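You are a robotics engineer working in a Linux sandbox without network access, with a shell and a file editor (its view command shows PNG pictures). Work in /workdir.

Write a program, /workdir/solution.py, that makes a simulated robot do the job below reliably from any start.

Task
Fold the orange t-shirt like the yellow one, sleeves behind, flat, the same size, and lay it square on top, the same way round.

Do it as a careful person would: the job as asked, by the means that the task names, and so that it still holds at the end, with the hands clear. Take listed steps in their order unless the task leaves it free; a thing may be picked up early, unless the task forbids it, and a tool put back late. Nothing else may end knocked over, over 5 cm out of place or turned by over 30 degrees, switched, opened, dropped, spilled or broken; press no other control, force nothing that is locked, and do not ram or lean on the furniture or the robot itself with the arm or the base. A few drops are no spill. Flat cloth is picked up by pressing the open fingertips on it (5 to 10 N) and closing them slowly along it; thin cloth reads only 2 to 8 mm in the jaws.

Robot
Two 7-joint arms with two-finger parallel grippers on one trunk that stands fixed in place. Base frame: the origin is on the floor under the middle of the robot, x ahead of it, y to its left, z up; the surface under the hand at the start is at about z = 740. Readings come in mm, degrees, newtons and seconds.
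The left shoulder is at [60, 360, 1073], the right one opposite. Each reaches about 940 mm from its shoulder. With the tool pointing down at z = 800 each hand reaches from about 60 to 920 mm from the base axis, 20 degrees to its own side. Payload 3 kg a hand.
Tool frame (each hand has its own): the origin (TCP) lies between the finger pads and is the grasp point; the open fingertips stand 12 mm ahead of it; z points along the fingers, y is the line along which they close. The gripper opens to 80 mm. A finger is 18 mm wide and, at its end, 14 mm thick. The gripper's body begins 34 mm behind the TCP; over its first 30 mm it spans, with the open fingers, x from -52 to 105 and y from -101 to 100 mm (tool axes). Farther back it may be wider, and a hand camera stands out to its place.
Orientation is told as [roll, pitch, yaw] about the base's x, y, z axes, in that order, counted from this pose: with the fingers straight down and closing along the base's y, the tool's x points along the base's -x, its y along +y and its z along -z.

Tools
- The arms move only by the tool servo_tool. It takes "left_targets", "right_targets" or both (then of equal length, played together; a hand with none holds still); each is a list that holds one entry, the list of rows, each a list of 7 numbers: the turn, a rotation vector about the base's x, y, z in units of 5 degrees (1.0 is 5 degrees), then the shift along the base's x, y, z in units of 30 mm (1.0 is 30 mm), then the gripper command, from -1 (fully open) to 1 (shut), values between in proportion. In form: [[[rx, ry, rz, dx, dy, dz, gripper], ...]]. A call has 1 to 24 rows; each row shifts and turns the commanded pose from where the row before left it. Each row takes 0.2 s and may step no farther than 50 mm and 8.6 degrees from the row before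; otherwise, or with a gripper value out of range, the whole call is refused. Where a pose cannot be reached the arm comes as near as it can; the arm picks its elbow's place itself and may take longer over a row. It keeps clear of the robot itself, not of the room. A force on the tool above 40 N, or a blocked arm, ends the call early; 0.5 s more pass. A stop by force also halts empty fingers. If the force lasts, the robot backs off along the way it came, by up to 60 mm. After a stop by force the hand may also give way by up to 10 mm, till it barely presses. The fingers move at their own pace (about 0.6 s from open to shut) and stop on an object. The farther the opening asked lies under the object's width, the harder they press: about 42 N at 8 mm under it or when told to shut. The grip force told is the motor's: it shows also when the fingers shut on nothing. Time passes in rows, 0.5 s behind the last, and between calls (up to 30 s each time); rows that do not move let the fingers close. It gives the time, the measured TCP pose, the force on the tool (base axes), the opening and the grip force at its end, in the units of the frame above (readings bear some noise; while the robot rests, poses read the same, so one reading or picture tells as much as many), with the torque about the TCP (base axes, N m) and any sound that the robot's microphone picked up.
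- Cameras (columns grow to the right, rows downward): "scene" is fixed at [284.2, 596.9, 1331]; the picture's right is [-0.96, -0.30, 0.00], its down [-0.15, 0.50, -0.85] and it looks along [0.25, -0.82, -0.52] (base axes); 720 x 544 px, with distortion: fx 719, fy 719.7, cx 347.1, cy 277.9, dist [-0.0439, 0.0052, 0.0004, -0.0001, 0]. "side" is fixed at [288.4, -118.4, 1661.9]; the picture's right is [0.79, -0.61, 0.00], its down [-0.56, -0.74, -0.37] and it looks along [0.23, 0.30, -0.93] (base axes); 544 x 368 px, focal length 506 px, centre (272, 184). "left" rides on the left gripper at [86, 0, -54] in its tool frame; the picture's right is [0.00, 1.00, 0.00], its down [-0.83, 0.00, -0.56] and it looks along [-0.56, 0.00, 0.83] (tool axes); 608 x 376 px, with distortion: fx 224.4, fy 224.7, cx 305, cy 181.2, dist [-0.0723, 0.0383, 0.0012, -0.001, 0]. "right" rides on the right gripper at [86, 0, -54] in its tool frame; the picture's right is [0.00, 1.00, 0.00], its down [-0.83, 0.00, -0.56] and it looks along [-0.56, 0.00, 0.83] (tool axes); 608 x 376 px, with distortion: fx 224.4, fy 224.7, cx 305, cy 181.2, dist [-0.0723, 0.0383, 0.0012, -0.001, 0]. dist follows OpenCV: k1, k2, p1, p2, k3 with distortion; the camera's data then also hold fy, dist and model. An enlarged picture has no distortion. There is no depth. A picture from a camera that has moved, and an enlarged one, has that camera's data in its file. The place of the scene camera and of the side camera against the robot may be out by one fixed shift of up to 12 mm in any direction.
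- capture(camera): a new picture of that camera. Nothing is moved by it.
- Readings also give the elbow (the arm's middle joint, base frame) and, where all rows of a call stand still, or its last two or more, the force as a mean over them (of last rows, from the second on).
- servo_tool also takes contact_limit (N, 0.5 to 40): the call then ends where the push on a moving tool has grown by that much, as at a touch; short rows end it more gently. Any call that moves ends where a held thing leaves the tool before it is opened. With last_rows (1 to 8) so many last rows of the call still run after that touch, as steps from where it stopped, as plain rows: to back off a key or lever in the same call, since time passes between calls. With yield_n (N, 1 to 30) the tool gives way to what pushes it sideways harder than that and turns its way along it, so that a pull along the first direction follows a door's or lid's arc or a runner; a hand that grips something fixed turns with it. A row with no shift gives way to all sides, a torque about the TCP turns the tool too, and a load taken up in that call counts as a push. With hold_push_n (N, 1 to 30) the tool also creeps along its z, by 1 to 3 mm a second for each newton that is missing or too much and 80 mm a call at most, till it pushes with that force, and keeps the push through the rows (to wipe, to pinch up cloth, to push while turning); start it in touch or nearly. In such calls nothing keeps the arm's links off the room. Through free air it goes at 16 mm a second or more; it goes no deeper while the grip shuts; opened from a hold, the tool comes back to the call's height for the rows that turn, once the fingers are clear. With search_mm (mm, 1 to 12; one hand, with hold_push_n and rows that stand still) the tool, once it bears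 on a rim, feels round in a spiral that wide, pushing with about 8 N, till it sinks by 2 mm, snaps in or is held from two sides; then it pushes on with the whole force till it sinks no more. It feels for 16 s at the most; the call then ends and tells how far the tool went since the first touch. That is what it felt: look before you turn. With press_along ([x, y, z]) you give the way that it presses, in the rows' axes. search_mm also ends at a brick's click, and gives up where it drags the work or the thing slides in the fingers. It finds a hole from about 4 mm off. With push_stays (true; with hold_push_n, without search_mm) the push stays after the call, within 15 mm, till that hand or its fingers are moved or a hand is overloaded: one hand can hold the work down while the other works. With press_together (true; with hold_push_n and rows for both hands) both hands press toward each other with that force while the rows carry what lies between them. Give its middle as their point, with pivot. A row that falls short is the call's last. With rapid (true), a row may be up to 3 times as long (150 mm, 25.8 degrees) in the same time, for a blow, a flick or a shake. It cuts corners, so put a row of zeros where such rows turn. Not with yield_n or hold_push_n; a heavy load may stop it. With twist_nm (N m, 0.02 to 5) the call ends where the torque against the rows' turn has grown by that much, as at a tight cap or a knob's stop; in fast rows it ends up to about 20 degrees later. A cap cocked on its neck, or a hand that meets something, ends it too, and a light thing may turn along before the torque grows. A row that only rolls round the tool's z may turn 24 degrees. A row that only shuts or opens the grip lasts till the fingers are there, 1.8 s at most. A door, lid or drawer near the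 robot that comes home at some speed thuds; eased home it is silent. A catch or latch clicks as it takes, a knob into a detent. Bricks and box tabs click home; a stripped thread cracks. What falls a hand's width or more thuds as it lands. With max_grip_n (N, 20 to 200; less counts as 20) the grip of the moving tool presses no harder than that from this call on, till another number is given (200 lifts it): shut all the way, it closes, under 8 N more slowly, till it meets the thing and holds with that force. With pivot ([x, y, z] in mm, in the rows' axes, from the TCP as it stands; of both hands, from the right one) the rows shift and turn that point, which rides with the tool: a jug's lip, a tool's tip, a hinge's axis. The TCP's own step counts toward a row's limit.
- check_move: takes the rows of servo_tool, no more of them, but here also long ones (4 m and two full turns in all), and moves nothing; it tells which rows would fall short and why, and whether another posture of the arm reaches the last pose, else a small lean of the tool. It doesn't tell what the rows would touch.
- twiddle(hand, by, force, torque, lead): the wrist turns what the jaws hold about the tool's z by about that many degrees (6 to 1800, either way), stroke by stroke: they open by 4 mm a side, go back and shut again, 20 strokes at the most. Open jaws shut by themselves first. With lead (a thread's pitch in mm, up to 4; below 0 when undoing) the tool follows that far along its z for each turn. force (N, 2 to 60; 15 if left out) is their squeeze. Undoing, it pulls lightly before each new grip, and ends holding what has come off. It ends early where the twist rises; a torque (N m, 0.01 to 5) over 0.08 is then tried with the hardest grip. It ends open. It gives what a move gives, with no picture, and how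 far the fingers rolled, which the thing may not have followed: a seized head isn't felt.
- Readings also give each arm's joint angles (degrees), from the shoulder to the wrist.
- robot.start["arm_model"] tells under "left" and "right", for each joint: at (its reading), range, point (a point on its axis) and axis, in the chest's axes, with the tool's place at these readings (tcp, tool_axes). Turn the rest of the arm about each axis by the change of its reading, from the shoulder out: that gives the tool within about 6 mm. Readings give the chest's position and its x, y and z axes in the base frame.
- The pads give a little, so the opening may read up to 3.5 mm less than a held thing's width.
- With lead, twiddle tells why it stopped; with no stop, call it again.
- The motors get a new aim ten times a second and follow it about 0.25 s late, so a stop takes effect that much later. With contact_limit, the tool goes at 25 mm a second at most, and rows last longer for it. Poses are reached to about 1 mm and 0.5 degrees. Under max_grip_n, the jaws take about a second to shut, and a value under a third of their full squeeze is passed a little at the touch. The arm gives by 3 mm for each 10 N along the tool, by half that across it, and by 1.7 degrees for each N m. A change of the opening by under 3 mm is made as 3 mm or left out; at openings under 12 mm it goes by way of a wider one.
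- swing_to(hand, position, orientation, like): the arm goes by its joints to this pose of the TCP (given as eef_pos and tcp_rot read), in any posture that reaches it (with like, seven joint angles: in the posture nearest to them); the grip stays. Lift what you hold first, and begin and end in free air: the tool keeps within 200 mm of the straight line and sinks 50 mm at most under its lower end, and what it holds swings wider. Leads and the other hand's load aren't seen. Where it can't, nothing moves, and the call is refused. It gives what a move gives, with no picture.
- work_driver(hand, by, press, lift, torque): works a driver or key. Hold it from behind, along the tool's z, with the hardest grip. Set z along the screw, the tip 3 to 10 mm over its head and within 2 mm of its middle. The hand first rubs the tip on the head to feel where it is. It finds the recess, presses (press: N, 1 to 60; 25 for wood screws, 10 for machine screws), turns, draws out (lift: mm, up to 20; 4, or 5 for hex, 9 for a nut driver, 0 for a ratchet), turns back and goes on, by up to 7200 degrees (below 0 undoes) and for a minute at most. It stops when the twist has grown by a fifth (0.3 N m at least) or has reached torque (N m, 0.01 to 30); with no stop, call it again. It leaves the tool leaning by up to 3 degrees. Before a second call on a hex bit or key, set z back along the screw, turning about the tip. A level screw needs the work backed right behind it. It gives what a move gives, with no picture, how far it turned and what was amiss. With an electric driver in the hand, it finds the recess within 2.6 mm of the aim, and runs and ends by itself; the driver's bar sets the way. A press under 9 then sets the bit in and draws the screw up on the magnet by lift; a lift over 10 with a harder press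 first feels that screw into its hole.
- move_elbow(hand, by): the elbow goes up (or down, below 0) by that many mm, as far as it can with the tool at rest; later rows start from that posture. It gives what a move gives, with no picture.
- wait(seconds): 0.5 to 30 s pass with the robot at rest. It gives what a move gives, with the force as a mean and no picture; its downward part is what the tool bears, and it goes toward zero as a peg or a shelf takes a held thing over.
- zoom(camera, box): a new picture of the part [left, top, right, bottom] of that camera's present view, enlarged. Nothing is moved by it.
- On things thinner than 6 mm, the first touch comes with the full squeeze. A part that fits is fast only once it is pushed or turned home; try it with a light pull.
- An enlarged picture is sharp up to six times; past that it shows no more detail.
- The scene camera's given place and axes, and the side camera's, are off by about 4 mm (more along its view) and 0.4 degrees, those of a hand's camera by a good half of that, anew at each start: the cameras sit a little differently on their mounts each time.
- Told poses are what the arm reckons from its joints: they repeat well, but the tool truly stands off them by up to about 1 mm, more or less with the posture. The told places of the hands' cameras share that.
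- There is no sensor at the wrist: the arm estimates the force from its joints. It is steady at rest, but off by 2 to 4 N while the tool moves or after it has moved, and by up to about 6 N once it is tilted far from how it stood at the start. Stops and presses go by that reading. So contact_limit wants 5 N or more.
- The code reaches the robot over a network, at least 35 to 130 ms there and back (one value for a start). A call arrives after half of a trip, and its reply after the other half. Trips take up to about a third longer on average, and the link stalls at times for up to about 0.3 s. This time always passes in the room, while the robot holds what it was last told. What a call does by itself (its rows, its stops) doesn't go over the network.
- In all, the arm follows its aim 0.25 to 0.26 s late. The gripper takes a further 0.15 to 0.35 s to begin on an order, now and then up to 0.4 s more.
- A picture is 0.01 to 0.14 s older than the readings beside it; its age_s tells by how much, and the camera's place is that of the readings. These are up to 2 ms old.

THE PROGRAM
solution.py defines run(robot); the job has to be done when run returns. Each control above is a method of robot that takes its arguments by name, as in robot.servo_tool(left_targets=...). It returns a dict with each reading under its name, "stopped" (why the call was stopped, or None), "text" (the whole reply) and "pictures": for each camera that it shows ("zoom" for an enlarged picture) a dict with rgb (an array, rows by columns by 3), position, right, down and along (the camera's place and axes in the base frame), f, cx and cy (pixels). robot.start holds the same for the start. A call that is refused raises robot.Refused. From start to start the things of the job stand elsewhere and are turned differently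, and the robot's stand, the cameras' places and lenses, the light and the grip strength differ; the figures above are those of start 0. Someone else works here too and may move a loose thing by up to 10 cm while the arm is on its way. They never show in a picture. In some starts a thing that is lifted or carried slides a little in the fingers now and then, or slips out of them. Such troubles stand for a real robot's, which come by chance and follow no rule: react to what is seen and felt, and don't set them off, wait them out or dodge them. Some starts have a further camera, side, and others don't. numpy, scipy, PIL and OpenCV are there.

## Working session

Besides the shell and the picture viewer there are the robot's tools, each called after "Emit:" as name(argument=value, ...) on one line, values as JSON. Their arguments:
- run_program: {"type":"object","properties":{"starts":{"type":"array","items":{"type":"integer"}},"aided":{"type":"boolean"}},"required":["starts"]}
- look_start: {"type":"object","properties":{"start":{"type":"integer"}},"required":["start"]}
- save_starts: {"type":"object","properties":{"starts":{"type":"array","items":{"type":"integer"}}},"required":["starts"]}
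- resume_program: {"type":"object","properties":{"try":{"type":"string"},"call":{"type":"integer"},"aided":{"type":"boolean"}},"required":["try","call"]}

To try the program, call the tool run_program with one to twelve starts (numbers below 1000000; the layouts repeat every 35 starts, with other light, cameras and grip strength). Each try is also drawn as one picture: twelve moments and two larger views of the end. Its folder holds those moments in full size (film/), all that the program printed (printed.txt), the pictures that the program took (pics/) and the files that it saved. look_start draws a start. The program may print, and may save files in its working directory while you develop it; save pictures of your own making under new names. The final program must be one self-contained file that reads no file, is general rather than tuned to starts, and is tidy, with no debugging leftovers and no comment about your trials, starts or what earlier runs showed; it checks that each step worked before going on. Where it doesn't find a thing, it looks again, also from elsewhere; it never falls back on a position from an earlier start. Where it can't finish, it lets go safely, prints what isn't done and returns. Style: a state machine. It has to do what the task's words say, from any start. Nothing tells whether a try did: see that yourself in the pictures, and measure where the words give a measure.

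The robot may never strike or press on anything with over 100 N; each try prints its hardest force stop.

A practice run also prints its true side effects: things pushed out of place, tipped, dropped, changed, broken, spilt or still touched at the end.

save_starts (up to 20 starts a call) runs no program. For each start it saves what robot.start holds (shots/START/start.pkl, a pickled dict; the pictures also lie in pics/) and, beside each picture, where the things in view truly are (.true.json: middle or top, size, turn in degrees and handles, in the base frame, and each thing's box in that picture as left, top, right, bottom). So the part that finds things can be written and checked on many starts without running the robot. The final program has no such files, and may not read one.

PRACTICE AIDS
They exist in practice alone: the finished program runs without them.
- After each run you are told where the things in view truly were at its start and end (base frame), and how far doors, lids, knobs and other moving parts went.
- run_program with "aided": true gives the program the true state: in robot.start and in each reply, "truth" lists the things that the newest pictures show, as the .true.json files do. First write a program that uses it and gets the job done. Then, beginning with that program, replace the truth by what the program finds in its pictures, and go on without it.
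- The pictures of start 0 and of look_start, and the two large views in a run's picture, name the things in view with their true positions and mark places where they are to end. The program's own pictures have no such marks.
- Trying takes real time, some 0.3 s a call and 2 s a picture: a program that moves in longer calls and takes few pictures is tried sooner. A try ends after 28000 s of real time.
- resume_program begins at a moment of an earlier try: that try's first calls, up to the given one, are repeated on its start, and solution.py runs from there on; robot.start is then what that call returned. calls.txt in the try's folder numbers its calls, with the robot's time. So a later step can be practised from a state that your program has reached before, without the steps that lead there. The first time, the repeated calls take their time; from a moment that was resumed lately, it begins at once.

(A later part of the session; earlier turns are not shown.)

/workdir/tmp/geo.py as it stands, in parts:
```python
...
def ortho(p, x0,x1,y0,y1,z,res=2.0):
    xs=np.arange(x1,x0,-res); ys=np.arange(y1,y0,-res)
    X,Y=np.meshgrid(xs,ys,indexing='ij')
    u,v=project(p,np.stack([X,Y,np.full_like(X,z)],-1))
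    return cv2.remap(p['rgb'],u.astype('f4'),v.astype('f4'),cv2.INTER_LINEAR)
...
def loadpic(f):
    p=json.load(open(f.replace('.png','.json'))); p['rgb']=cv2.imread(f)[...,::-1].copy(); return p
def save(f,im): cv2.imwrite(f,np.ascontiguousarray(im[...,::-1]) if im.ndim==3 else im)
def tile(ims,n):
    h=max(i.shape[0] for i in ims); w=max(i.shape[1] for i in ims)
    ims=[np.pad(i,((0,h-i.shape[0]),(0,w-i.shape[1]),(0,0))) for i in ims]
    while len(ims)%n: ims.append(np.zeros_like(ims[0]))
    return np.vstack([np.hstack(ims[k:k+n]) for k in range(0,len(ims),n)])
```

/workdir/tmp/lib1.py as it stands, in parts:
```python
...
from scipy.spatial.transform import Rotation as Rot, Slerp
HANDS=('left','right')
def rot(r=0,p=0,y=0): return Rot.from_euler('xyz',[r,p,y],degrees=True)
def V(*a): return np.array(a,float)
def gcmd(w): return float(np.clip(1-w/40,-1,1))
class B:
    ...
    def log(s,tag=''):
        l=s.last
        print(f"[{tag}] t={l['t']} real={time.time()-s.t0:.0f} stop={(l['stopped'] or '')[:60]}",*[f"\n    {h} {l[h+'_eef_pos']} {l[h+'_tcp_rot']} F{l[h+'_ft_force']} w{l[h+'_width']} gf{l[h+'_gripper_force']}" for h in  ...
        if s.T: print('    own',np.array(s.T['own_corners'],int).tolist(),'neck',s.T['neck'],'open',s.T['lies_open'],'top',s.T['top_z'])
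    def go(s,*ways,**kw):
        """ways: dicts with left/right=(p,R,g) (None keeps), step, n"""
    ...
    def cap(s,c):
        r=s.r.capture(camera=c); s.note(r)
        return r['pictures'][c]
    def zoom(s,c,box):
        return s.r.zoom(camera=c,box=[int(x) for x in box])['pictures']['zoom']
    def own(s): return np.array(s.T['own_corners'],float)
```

```bash
cd /workdir; head -2 runs/006_start4/printed.txt; for s in 4 39 74 109 144 179 214 249; do grep -A3 "^\[down\]\|^\[grip\]" runs/006_start$s/printed.txt | grep -v "left\|own" | tr '\n' ' '; grep var runs/006_start$s/printed.txt; done | cut -c1-260; ls runs/006_start4/pics | grep png | tr '\n' ' '; python3 - <<'E'
import sys; sys.path.insert(0,'tmp')
from geo import *
ims=[]
for s in (4,39,74,109,144,249):
    f=sorted(glob.glob(f'runs/006_start{s}/pics/*zoom.png'))
    ims+= [loadpic(x)['rgb'] for x in f]
save('tmp/a.png',tile(ims[::2]+ims[1::2],3))
E
```

```text
/workdir/runs/006_start4 solution.py
var 0
    right [612.5, -47.8, 756.2] [-0.4, 0.1, 0.1] F[-2.4, 0.5, 11.8] w50.1 gf0.8 [grip] t=10.9 real=83 stop=      right [613.6, -49.2, 756.5] [0.1, -0.2, -0.1] F[-0.1, -1.3, 11.8] w7.8 gf7.1 var 0
    right [611.9, -47.6, 756.1] [-0.3, 0.0, -0.2] F[-2.4, 0.0, 13.2] w50.1 gf0.0 [grip] t=12.3 real=116 stop=      right [613.2, -48.5, 756.3] [-0.1, -0.2, 0.0] F[-1.4, -1.2, 12.0] w6.2 gf17.6 var 1
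    right [612.3, -47.9, 756.4] [-0.4, -0.2, 0.0] F[-1.3, 0.0, 12.4] w50.2 gf0.3 [grip] t=13.2 real=138 stop=      right [613.4, -48.3, 756.7] [-0.1, -0.5, 0.0] F[-0.4, -0.4, 11.5] w7.4 gf10.4 var 2
    right [611.6, -47.5, 756.5] [-0.5, -0.4, 0.1] F[-2.6, -1.4, 14.1] w49.9 gf0.7 [grip] t=11.5 real=101 stop=      right [613.2, -48.2, 756.8] [-0.3, -0.3, -0.1] F[0.5, -2.5, 11.0] w7.0 gf9.4 var 3
    right [611.5, -48.0, 757.1] [-0.3, -0.1, -0.2] F[-3.0, 0.4, 16.0] w49.9 gf0.2 [grip] t=12.0 real=106 stop=      right [612.7, -48.6, 757.2] [0.0, -0.3, -0.1] F[-1.3, -2.9, 11.1] w5.3 gf39.2 var 4
    right [611.4, -47.6, 756.6] [-0.4, -0.1, -0.2] F[-2.2, -1.2, 13.6] w50.2 gf0.5 [grip] t=13.4 real=122 stop=      right [613.0, -48.1, 756.8] [-0.1, -0.4, 0.0] F[-1.1, -2.3, 10.4] w7.0 gf9.2 var 5
    right [612.3, -47.8, 756.4] [-0.4, -0.2, -0.2] F[-2.2, 0.5, 12.1] w50.0 gf0.6 [grip] t=11.3 real=100 stop=      right [613.2, -48.7, 756.6] [-0.1, -0.5, 0.2] F[0.4, -1.3, 10.9] w7.7 gf7.7 var 6
    right [612.8, -47.5, 757.0] [-0.4, -0.1, -0.1] F[-2.8, -0.7, 11.9] w50.0 gf0.6 [grip] t=16.4 real=158 stop=      right [613.8, -48.3, 757.1] [0.0, -0.3, 0.0] F[-1.4, -2.6, 9.5] w6.1 gf18.8 var 7
000_left.png 000_right.png 000_scene.png 000_side.png 006_left.png 007_zoom.png 010_left.png 012_left.png 014_left.png 017_scene.png 018_side.png 019_left.png 021_side.png 023_side.png 025_side.png 028_side.png 029_scene.png 032_right.png 033_zoom.png 034_side.png 
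```

View /workdir/tmp/a.png

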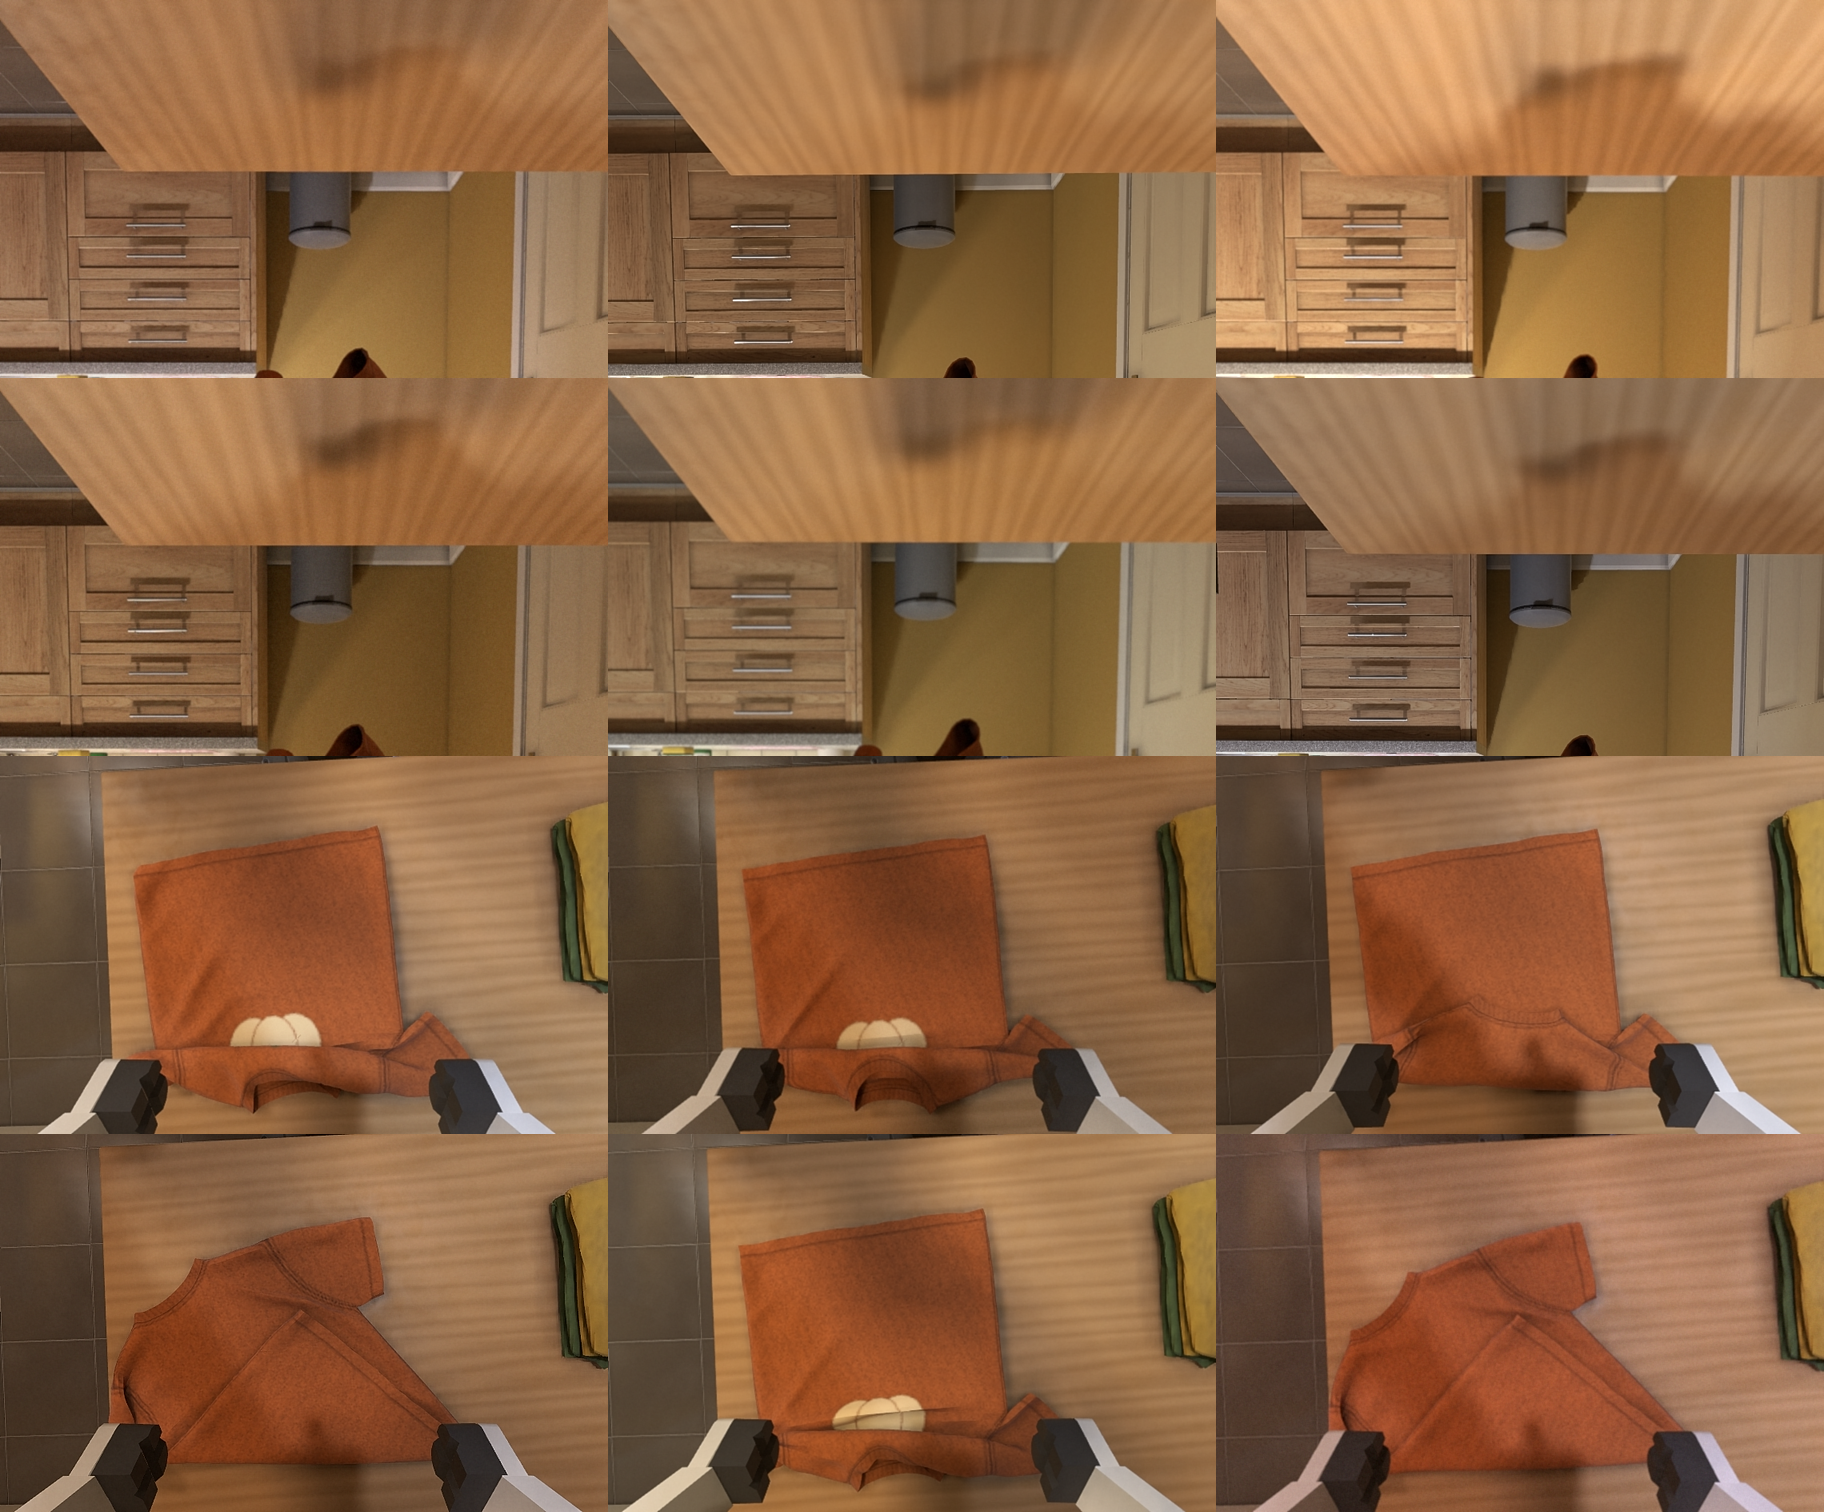

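```bash
cd /workdir; python3 - <<'E'
import sys; sys.path.insert(0,'tmp')
from geo import *
ims=[]
for s in (249,214):
    f=sorted(glob.glob(f'runs/006_start{s}/pics/*zoom.png'))[-1]
    o=ortho(loadpic(f),400,850,-380,200,745,0.625)
    for x in range(400,851,50):
        r=int((850-x)/.625); cv2.line(o,(0,r),(o.shape[1],r),(255,255,255),1); cv2.putText(o,str(x),(0,r-2),0,.4,(0,255,255))
    for y in range(-350,201,50):
        c=int((200-y)/.625); cv2.line(o,(c,0),(c,o.shape[0]),(255,255,255),1); cv2.putText(o,str(y),(c+2,12),0,.4,(0,255,255))
    ims.append(o)
save('tmp/a.png',tile(ims,2))
E
```

```text
(no output)
```

View /workdir/tmp/a.png

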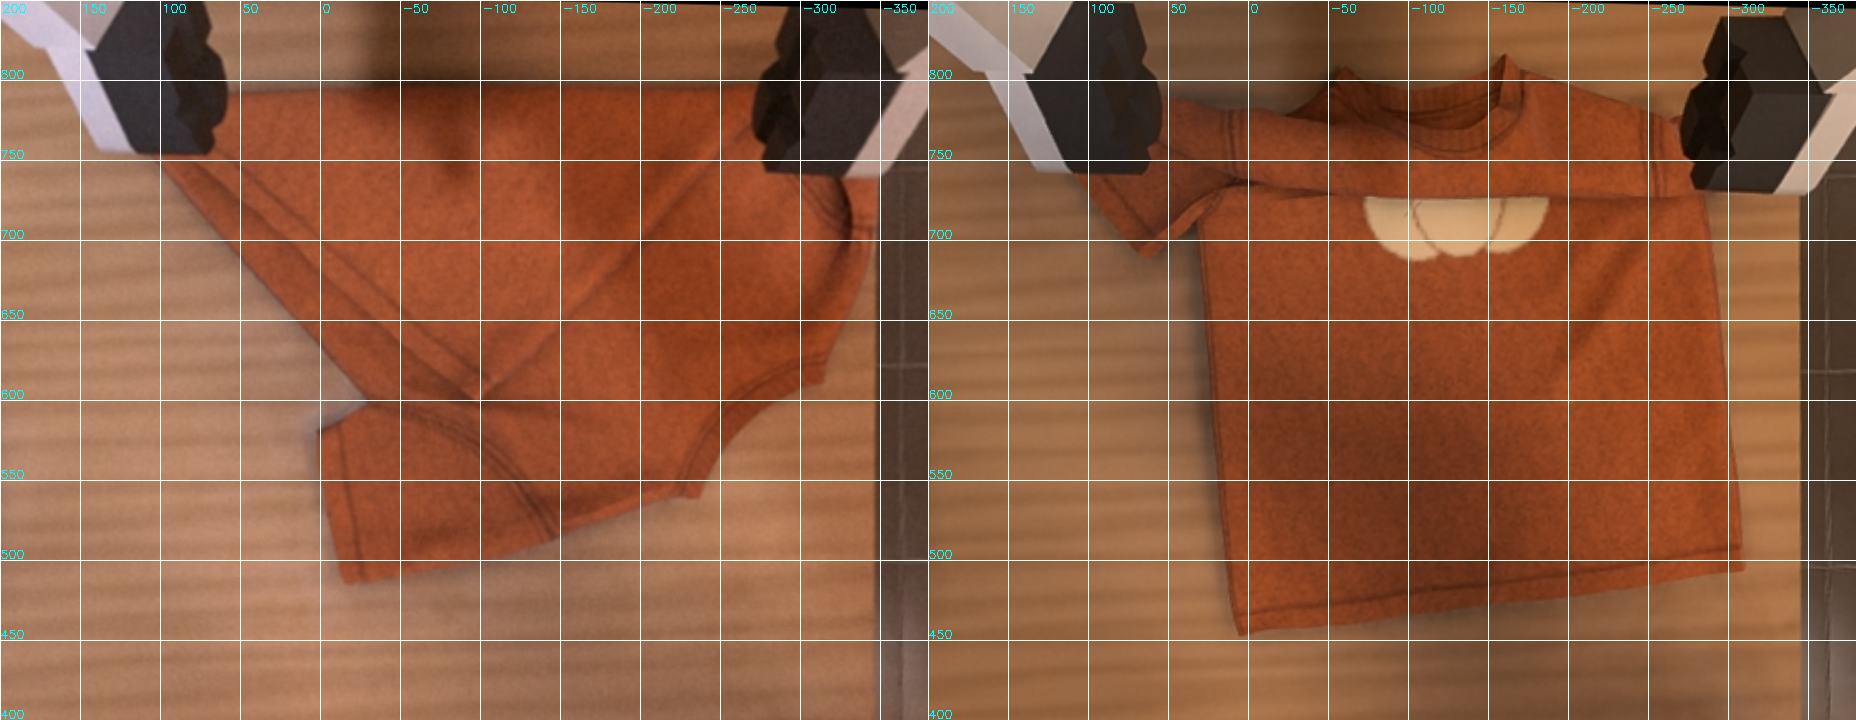

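```bash
cd /workdir; python3 - <<'E'
s=open('tmp/lib1.py').read()
s=s.replace('''print(f"[{tag}]''','''P(f"[{tag}]''').replace("if s.T: print(","if s.T: P(")
s=s.replace("HANDS=('left','right')","HANDS=('left','right')\nLOG=open('log.txt','w')\ndef P(*a): print(*a,file=LOG,flush=True)")
s+='''
    def pinch(s,tg,w=36,z=752,mode=0):
        """tg: hand -> (xy,R)"""
        s.go({h:([*p,max(830,z+60)],R,gcmd(w)) for h,(p,R) in tg.items()},{h:([*p,z+12],) for h,(p,R) in tg.items()},{**{h:([*p,z],) for h,(p,R) in tg.items()},'n':2})
        s.log('down')
        if mode==0: s.go({h:(None,None,1) for h in tg})
        else: s.go({**{h:([*p,z-0.5],None,1) for h,(p,R) in tg.items()},'n':5},{**{h:() for h in tg},'n':1})
        s.log('pinched')
    def look(s,c,tag,up=None):
        ways=[]
        if up: ways.append({h:(s.p[h]+V(0,0,70),) for h in up})
        s.go(*ways,dict(left=([c[0]+10,c[1]+150,1150],rot(0,18,0),-1),right=([c[0]+10,c[1]-150,1150],rot(0,18,0),-1)))
        ps=[s.cap('left'),s.cap('right')]; s.log(tag)
        LOOKS.append((tag,ps,s.T)); pickle.dump(LOOKS,open('looks.pkl','wb'))
LOOKS=[]
def fit_rigid(src,dst):
    src=np.array(src,float); dst=np.array(dst,float); a=src.mean(0); b=dst.mean(0)
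    U,_,Vt=np.linalg.svd((dst-b).T@(src-a)); M=U@Vt
    return M,b-M@a
def yaw_of(v,near):
    y=np.degrees(np.arctan2(v[1],v[0]))-90
    return y+180*np.round((near-y)/180)
'''
open('tmp/lib1.py','w').write(s)
E
cat tmp/lib1.py > solution.py; cat >> solution.py <<'E'
def run(robot):
    b=B(robot)
    var=int(re.search(r'start(\d+)',os.getcwd()).group(1))//35
    G1=[(228,122),(190,95),(228,122),(205,150)][var%4]
    diag=(var//4)%3==1; W=[36,36,50][(var//4)%3]; tilt=[0,0,25,25][var%4]; mode=var%2
    P('var',var,G1,diag,W,tilt,mode)
    T=b.T
    c=np.array(T['centre']); q=np.array(T['corners']); 
    p=q[np.argmax(q[:,0])]
    d=(c-p)[:2]; d/=np.linalg.norm(d)
    g=p[:2]+d*20
    b.pinch(dict(right=(g,rot())),50,mode=mode)
    b.go(dict(right=([*g,900],)),dict(right=([560,0,1290],rot(0,0,90))),dict(right=(),n=2))
    b.go(dict(right=([560,-290,1000],),left=([560,60,1050],rot(0,25,0))))
    b.cap('left'); b.log('dragged')
    o=b.own(); t=o[0,:2]; dd=b.p['right'][:2]-t; dd/=np.linalg.norm(dd)
    b.pinch(dict(left=(t+dd*22,rot(0,0,-90))),50,mode=mode)
    b.go(dict(left=([450,150,1120],),right=([450,-290,1120],)),dict(left=([420,160,1090],),right=([420,-300,1090],))); b.log('stretched')
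    b.go(dict(left=([740,155,770],),right=([740,-295,770],)),dict(left=(None,None,gcmd(40)),right=(None,None,gcmd(40))))
    b.look([580,-70],'D',up=HANDS)
    o=b.own()
    M,t=fit_rigid([(160,430),(247,105),(0,18)],[o[0,:2],o[3,:2],b.T['neck'][:2]])
    u=M[:,0]; P('M',M.round(2).tolist(),t)
    G2=(148,412) if not diag else (146,416)
    turn=np.degrees(np.arctan2(0,-1)-np.arctan2(u[1],u[0])); turn=(turn+180)%360-180
    yl=-90-turn+(45 if diag else 0)*1; yr=90-turn
    b.pinch(dict(left=(o[0,:2]+M@(V(*G2)-V(160,430)),rot(0,0,yl)),right=(o[3,:2]+M@(V(*G1)-V(247,105)),rot(0,0,yr))),W,mode=mode)
    # lay with axis along y, drag toward the robot
    X0=365+30+94; Y0=-290
    def at(G,f,phi,k=1.0):
        r=(G[0]-8-f)*k
        return V(X0-f-r*np.cos(np.radians(phi)),Y0+G[1],758+r*np.sin(np.radians(phi)))
    RL=rot(0,0,yl+turn); RR=rot(0,0,yr+turn)
    def both(f,phi,k=1.0,tl=0,dz=0,**kw): return dict(left=(at(G2,f,phi,k)+V(0,0,dz),rot(0,tl,0)*RL),right=(at(G1,f,phi,k)+V(0,0,dz),rot(0,tl,0)*RR),**kw)
    b.go(dict(left=(b.p['left']+V(0,0,150),),right=(b.p['right']+V(0,0,200),)),both(-270,90),dict(left=(),n=3)); b.cap('scene'); b.cap('side'); b.log('hang')
    b.go(both(-200,82),both(88,70),); b.cap('side'); b.log('laid')
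    b.go(both(88,100,.95,step=25),both(88,135,.9,tilt/2,step=25),both(88,165,.95,tilt,dz=8+tilt/3,step=25),dict(left=(None,None,gcmd(40)),right=(None,None,gcmd(40))))
    b.look([530,-70],'fold1',up=HANDS)
    o=b.own()
    M,t=fit_rigid([(160,430),(247,105),(0,18)],[o[1,:2],o[2,:2],b.T['neck'][:2]]); u=M[:,0]; P('M',M.round(2).tolist(),t)
    a=np.degrees(np.arctan2(u[1],u[0]))
    RL=rot(0,0,-90+a-(45 if diag else 0)); RR=rot(0,0,90+a)
    pl=o[1,:2]+M@(V(*G2)-V(160,430)); pr=o[2,:2]+M@(V(*G1)-V(247,105))
    b.pinch(dict(left=(pl,RL),right=(pr,RR)),W,mode=mode)
    def at(G,f,phi,k=1.0):
        r=(G[0]-8-f)*k
        return V(*(t+M@V(f+r*np.cos(np.radians(phi)),G[1])),758+r*np.sin(np.radians(phi)))
    b.go(both(88,45,step=25),both(88,90,.95,step=25),both(88,135,.9,-tilt/2,step=25),both(88,165,.95,-tilt,dz=8+tilt/3,step=25),dict(left=(None,None,gcmd(40)),right=(None,None,gcmd(40))))
    b.look([500,-70],'fold2',up=HANDS)
    print('done',var)
E
```

```text
(no output)
```

Emit:
run_program(starts=[4,39,74,109,144,179,214,249,284,319,354,389], aided=true)

```text
start 4: the program ran to its end; ended at 64 s after 31 calls; force stops 3, the hardest at 43 N; side effects: none; picture: runs/007_start4/film.png
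truly, at the start (base frame, mm): orange t-shirt middle [546.0, -100.0, 768.0], its own corners (two of the hem, then the upper outer ends) [[538.0, -57.0, 742.0], [543.0, -127.0, 741.0], [605.0, -62.0, 751.0], [557.0, -21.0, 741.0]], the middle of its top edge [566.0, -37.0, 754.0], 19% lying open; folded yellow t-shirt middle [559.0, 317.0, 771.0], turned -82.0 degrees; folded green t-shirt middle [572.0, 316.0, 750.0], turned -85.0 degrees
truly, at the end (base frame, mm): orange t-shirt middle [532.0, -68.0, 755.0], its own corners (two of the hem, then the upper outer ends) [[624.0, 143.0, 744.0], [630.0, -25.0, 751.0], [482.0, -255.0, 751.0], [596.0, 6.0, 781.0]], the middle of its top edge [572.0, -99.0, 752.0], 34% lying open; folded yellow t-shirt middle [559.0, 317.0, 771.0], turned -82.0 degrees
done 0

start 39: the program ran to its end; ended at 85 s after 29 calls; force stops 0; side effects: none; picture: runs/007_start39/film.png
truly, at the start (base frame, mm): orange t-shirt middle [546.0, -100.0, 768.0], its own corners (two of the hem, then the upper outer ends) [[538.0, -57.0, 742.0], [543.0, -127.0, 741.0], [605.0, -62.0, 751.0], [557.0, -21.0, 741.0]], the middle of its top edge [566.0, -37.0, 754.0], 19% lying open; folded yellow t-shirt middle [559.0, 317.0, 771.0], turned -82.0 degrees; folded green t-shirt middle [572.0, 316.0, 750.0], turned -85.0 degrees
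truly, at the end (base frame, mm): orange t-shirt middle [482.0, -85.0, 754.0], its own corners (two of the hem, then the upper outer ends) [[468.0, 139.0, 754.0], [478.0, 118.0, 760.0], [519.0, -219.0, 757.0], [458.0, -184.0, 768.0]], the middle of its top edge [497.0, -269.0, 742.0], 37% lying open; folded yellow t-shirt middle [559.0, 317.0, 771.0], turned -82.0 degrees
done 1

start 74: the program ran to its end; ended at 56 s after 30 calls; force stops 1, the hardest at 40 N; side effects: none; picture: runs/007_start74/film.png
truly, at the start (base frame, mm): orange t-shirt middle [546.0, -100.0, 768.0], its own corners (two of the hem, then the upper outer ends) [[538.0, -57.0, 742.0], [543.0, -127.0, 741.0], [605.0, -62.0, 751.0], [557.0, -21.0, 741.0]], the middle of its top edge [566.0, -37.0, 754.0], 19% lying open; folded yellow t-shirt middle [559.0, 317.0, 771.0], turned -82.0 degrees; folded green t-shirt middle [572.0, 316.0, 750.0], turned -85.0 degrees
truly, at the end (base frame, mm): orange t-shirt middle [577.0, -209.0, 758.0], its own corners (two of the hem, then the upper outer ends) [[421.0, -42.0, 742.0], [584.0, -141.0, 754.0], [729.0, -305.0, 754.0], [559.0, -89.0, 749.0]], the middle of its top edge [673.0, -232.0, 756.0], 28% lying open; folded yellow t-shirt middle [559.0, 317.0, 771.0], turned -82.0 degrees; folded green t-shirt middle [572.0, 316.0, 750.0], turned -85.0 degrees
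done 2

start 109: the program ran to its end; ended at 68 s after 29 calls; force stops 1, the hardest at 40 N; side effects: none; picture: runs/007_start109/film.png
truly, at the start (base frame, mm): orange t-shirt middle [546.0, -100.0, 768.0], its own corners (two of the hem, then the upper outer ends) [[538.0, -57.0, 742.0], [543.0, -127.0, 741.0], [605.0, -62.0, 751.0], [557.0, -21.0, 741.0]], the middle of its top edge [566.0, -37.0, 754.0], 19% lying open; folded yellow t-shirt middle [559.0, 317.0, 771.0], turned -82.0 degrees; folded green t-shirt middle [572.0, 316.0, 750.0], turned -85.0 degrees
truly, at the end (base frame, mm): orange t-shirt middle [495.0, -58.0, 757.0], its own corners (two of the hem, then the upper outer ends) [[462.0, 128.0, 767.0], [546.0, 157.0, 756.0], [553.0, -114.0, 774.0], [455.0, -148.0, 793.0]], the middle of its top edge [536.0, -177.0, 743.0], 37% lying open
done 3

start 144: the program ran to its end; ended at 63 s after 29 calls; force stops 1, the hardest at 40 N; side effects: none; picture: runs/007_start144/film.png
truly, at the start (base frame, mm): orange t-shirt middle [546.0, -100.0, 768.0], its own corners (two of the hem, then the upper outer ends) [[538.0, -57.0, 742.0], [543.0, -127.0, 741.0], [605.0, -62.0, 751.0], [557.0, -21.0, 741.0]], the middle of its top edge [566.0, -37.0, 754.0], 19% lying open; folded yellow t-shirt middle [559.0, 317.0, 771.0], turned -82.0 degrees; folded green t-shirt middle [572.0, 316.0, 750.0], turned -85.0 degrees
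truly, at the end (base frame, mm): orange t-shirt middle [484.0, -35.0, 755.0], its own corners (two of the hem, then the upper outer ends) [[369.0, 142.0, 745.0], [537.0, 139.0, 742.0], [461.0, -161.0, 781.0], [538.0, -130.0, 757.0]], the middle of its top edge [534.0, -183.0, 753.0], 30% lying open
done 4

start 179: the program ran to its end; ended at 92 s after 29 calls; force stops 0; side effects: none; picture: runs/007_start179/film.png
truly, at the start (base frame, mm): orange t-shirt middle [546.0, -100.0, 768.0], its own corners (two of the hem, then the upper outer ends) [[538.0, -57.0, 742.0], [543.0, -127.0, 741.0], [605.0, -62.0, 751.0], [557.0, -21.0, 741.0]], the middle of its top edge [566.0, -37.0, 754.0], 19% lying open; folded yellow t-shirt middle [559.0, 317.0, 771.0], turned -82.0 degrees; folded green t-shirt middle [572.0, 316.0, 750.0], turned -85.0 degrees
truly, at the end (base frame, mm): orange t-shirt middle [482.0, -91.0, 755.0], its own corners (two of the hem, then the upper outer ends) [[420.0, 100.0, 745.0], [546.0, 76.0, 744.0], [514.0, -218.0, 776.0], [459.0, -209.0, 755.0]], the middle of its top edge [493.0, -269.0, 742.0], 34% lying open
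done 5

start 214: the program ran to its end; ended at 64 s after 29 calls; force stops 1, the hardest at 40 N; side effects: none; picture: runs/007_start214/film.png
truly, at the start (base frame, mm): orange t-shirt middle [546.0, -100.0, 768.0], its own corners (two of the hem, then the upper outer ends) [[538.0, -57.0, 742.0], [543.0, -127.0, 741.0], [605.0, -62.0, 751.0], [557.0, -21.0, 741.0]], the middle of its top edge [566.0, -37.0, 754.0], 19% lying open; folded yellow t-shirt middle [559.0, 317.0, 771.0], turned -82.0 degrees; folded green t-shirt middle [572.0, 316.0, 750.0], turned -85.0 degrees
truly, at the end (base frame, mm): orange t-shirt middle [482.0, -81.0, 755.0], its own corners (two of the hem, then the upper outer ends) [[509.0, 139.0, 749.0], [552.0, 21.0, 742.0], [488.0, -203.0, 765.0], [500.0, -171.0, 754.0]], the middle of its top edge [499.0, -226.0, 742.0], 36% lying open; folded yellow t-shirt middle [559.0, 317.0, 771.0], turned -82.0 degrees
done 6

start 249: the program ran to its end; ended at 61 s after 29 calls; force stops 1, the hardest at 40 N; side effects: child tee on the floor; picture: runs/007_start249/film.png
truly, at the start (base frame, mm): orange t-shirt middle [546.0, -100.0, 768.0], its own corners (two of the hem, then the upper outer ends) [[538.0, -57.0, 742.0], [543.0, -127.0, 741.0], [605.0, -62.0, 751.0], [557.0, -21.0, 741.0]], the middle of its top edge [566.0, -37.0, 754.0], 19% lying open; folded yellow t-shirt middle [559.0, 317.0, 771.0], turned -82.0 degrees; folded green t-shirt middle [572.0, 316.0, 750.0], turned -85.0 degrees
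truly, at the end (base frame, mm): orange t-shirt middle [527.0, -417.0, 14.0], its own corners (two of the hem, then the upper outer ends) [[511.0, -525.0, 18.0], [487.0, -284.0, 53.0], [718.0, -414.0, 3.0], [465.0, -578.0, 16.0]], the middle of its top edge [544.0, -522.0, 2.0], 43% lying open
done 7

start 284: the program ran to its end; ended at 52 s after 31 calls; force stops 2, the hardest at 41 N; side effects: none; picture: runs/007_start284/film.png
truly, at the start (base frame, mm): orange t-shirt middle [546.0, -100.0, 768.0], its own corners (two of the hem, then the upper outer ends) [[538.0, -57.0, 742.0], [543.0, -127.0, 741.0], [605.0, -62.0, 751.0], [557.0, -21.0, 741.0]], the middle of its top edge [566.0, -37.0, 754.0], 19% lying open; folded yellow t-shirt middle [559.0, 317.0, 771.0], turned -82.0 degrees; folded green t-shirt middle [572.0, 316.0, 750.0], turned -85.0 degrees
truly, at the end (base frame, mm): orange t-shirt middle [685.0, -129.0, 749.0], its own corners (two of the hem, then the upper outer ends) [[539.0, 66.0, 742.0], [475.0, -239.0, 744.0], [732.0, -318.0, 754.0], [769.0, 71.0, 741.0]], the middle of its top edge [766.0, -143.0, 742.0], 63% lying open; folded yellow t-shirt middle [559.0, 317.0, 771.0], turned -82.0 degrees; folded green t-shirt middle [572.0, 316.0, 750.0], turned -85.0 degrees; washing basket middle [1045.0, -155.0, 780.0], turned -90.0 degrees
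done 8

start 319: the program ran to its end; ended at 78 s after 29 calls; force stops 1, the hardest at 40 N; side effects: none; picture: runs/007_start319/film.png
truly, at the start (base frame, mm): orange t-shirt middle [546.0, -100.0, 768.0], its own corners (two of the hem, then the upper outer ends) [[538.0, -57.0, 742.0], [543.0, -127.0, 741.0], [605.0, -62.0, 751.0], [557.0, -21.0, 741.0]], the middle of its top edge [566.0, -37.0, 754.0], 19% lying open; folded yellow t-shirt middle [559.0, 317.0, 771.0], turned -82.0 degrees; folded green t-shirt middle [572.0, 316.0, 750.0], turned -85.0 degrees
truly, at the end (base frame, mm): orange t-shirt middle [470.0, -76.0, 757.0], its own corners (two of the hem, then the upper outer ends) [[488.0, 137.0, 753.0], [463.0, 142.0, 766.0], [486.0, -176.0, 793.0], [465.0, -171.0, 758.0]], the middle of its top edge [470.0, -245.0, 742.0], 30% lying open
done 9

start 354: the program ran to its end; ended at 62 s after 31 calls; force stops 2, the hardest at 40 N; side effects: none; picture: runs/007_start354/film.png
truly, at the start (base frame, mm): orange t-shirt middle [546.0, -100.0, 768.0], its own corners (two of the hem, then the upper outer ends) [[538.0, -57.0, 742.0], [543.0, -127.0, 741.0], [605.0, -62.0, 751.0], [557.0, -21.0, 741.0]], the middle of its top edge [566.0, -37.0, 754.0], 19% lying open; folded yellow t-shirt middle [559.0, 317.0, 771.0], turned -82.0 degrees; folded green t-shirt middle [572.0, 316.0, 750.0], turned -85.0 degrees
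truly, at the end (base frame, mm): orange t-shirt middle [544.0, -280.0, 752.0], its own corners (two of the hem, then the upper outer ends) [[439.0, -185.0, 743.0], [500.0, -343.0, 615.0], [736.0, -296.0, 753.0], [503.0, -113.0, 741.0]], the middle of its top edge [531.0, -289.0, 741.0], 31% lying open
done 10

start 389: the program ran to its end; ended at 68 s after 29 calls; force stops 2, the hardest at 40 N; side effects: child tee on the floor; picture: runs/007_start389/film.png
truly, at the start (base frame, mm): orange t-shirt middle [546.0, -100.0, 768.0], its own corners (two of the hem, then the upper outer ends) [[538.0, -57.0, 742.0], [543.0, -127.0, 741.0], [605.0, -62.0, 751.0], [557.0, -21.0, 741.0]], the middle of its top edge [566.0, -37.0, 754.0], 19% lying open; folded yellow t-shirt middle [559.0, 317.0, 771.0], turned -82.0 degrees; folded green t-shirt middle [572.0, 316.0, 750.0], turned -85.0 degrees
truly, at the end (base frame, mm): orange t-shirt middle [540.0, -471.0, 18.0], its own corners (two of the hem, then the upper outer ends) [[569.0, -439.0, 1.0], [544.0, -509.0, 11.0], [404.0, -611.0, 4.0], [509.0, -549.0, 9.0]], the middle of its top edge [577.0, -535.0, 4.0], 30% lying open
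done 11
```

```bash
cd /workdir; cat > tmp/looks.py <<'E'
import sys; sys.path.insert(0,'/workdir/tmp')
from geo import *
import re
run=sys.argv[1]; tags=sys.argv[2].split(','); n=int(sys.argv[3]); res=float(sys.argv[4]) if len(sys.argv)>4 else 2
box=eval(sys.argv[5]) if len(sys.argv)>5 else (340,840,-380,230)
ims=[]
for d in sorted(glob.glob(f'runs/{run}_start*'),key=lambda s:int(s.split('start')[1])):
    try: L=pickle.load(open(d+'/looks.pkl','rb'))
    except Exception: continue
    for tag,ps,T in L:
        if tag in tags:
            o=ortho(ps[-1],*box,748,res); cv2.putText(o,d.split('start')[1]+' '+tag,(3,12),0,.45,(0,255,255)); ims.append(o)
save('tmp/a.png',tile(ims,n))
E
python3 tmp/looks.py 007 D,fold1,fold2 6
```

```text
(no output)
```

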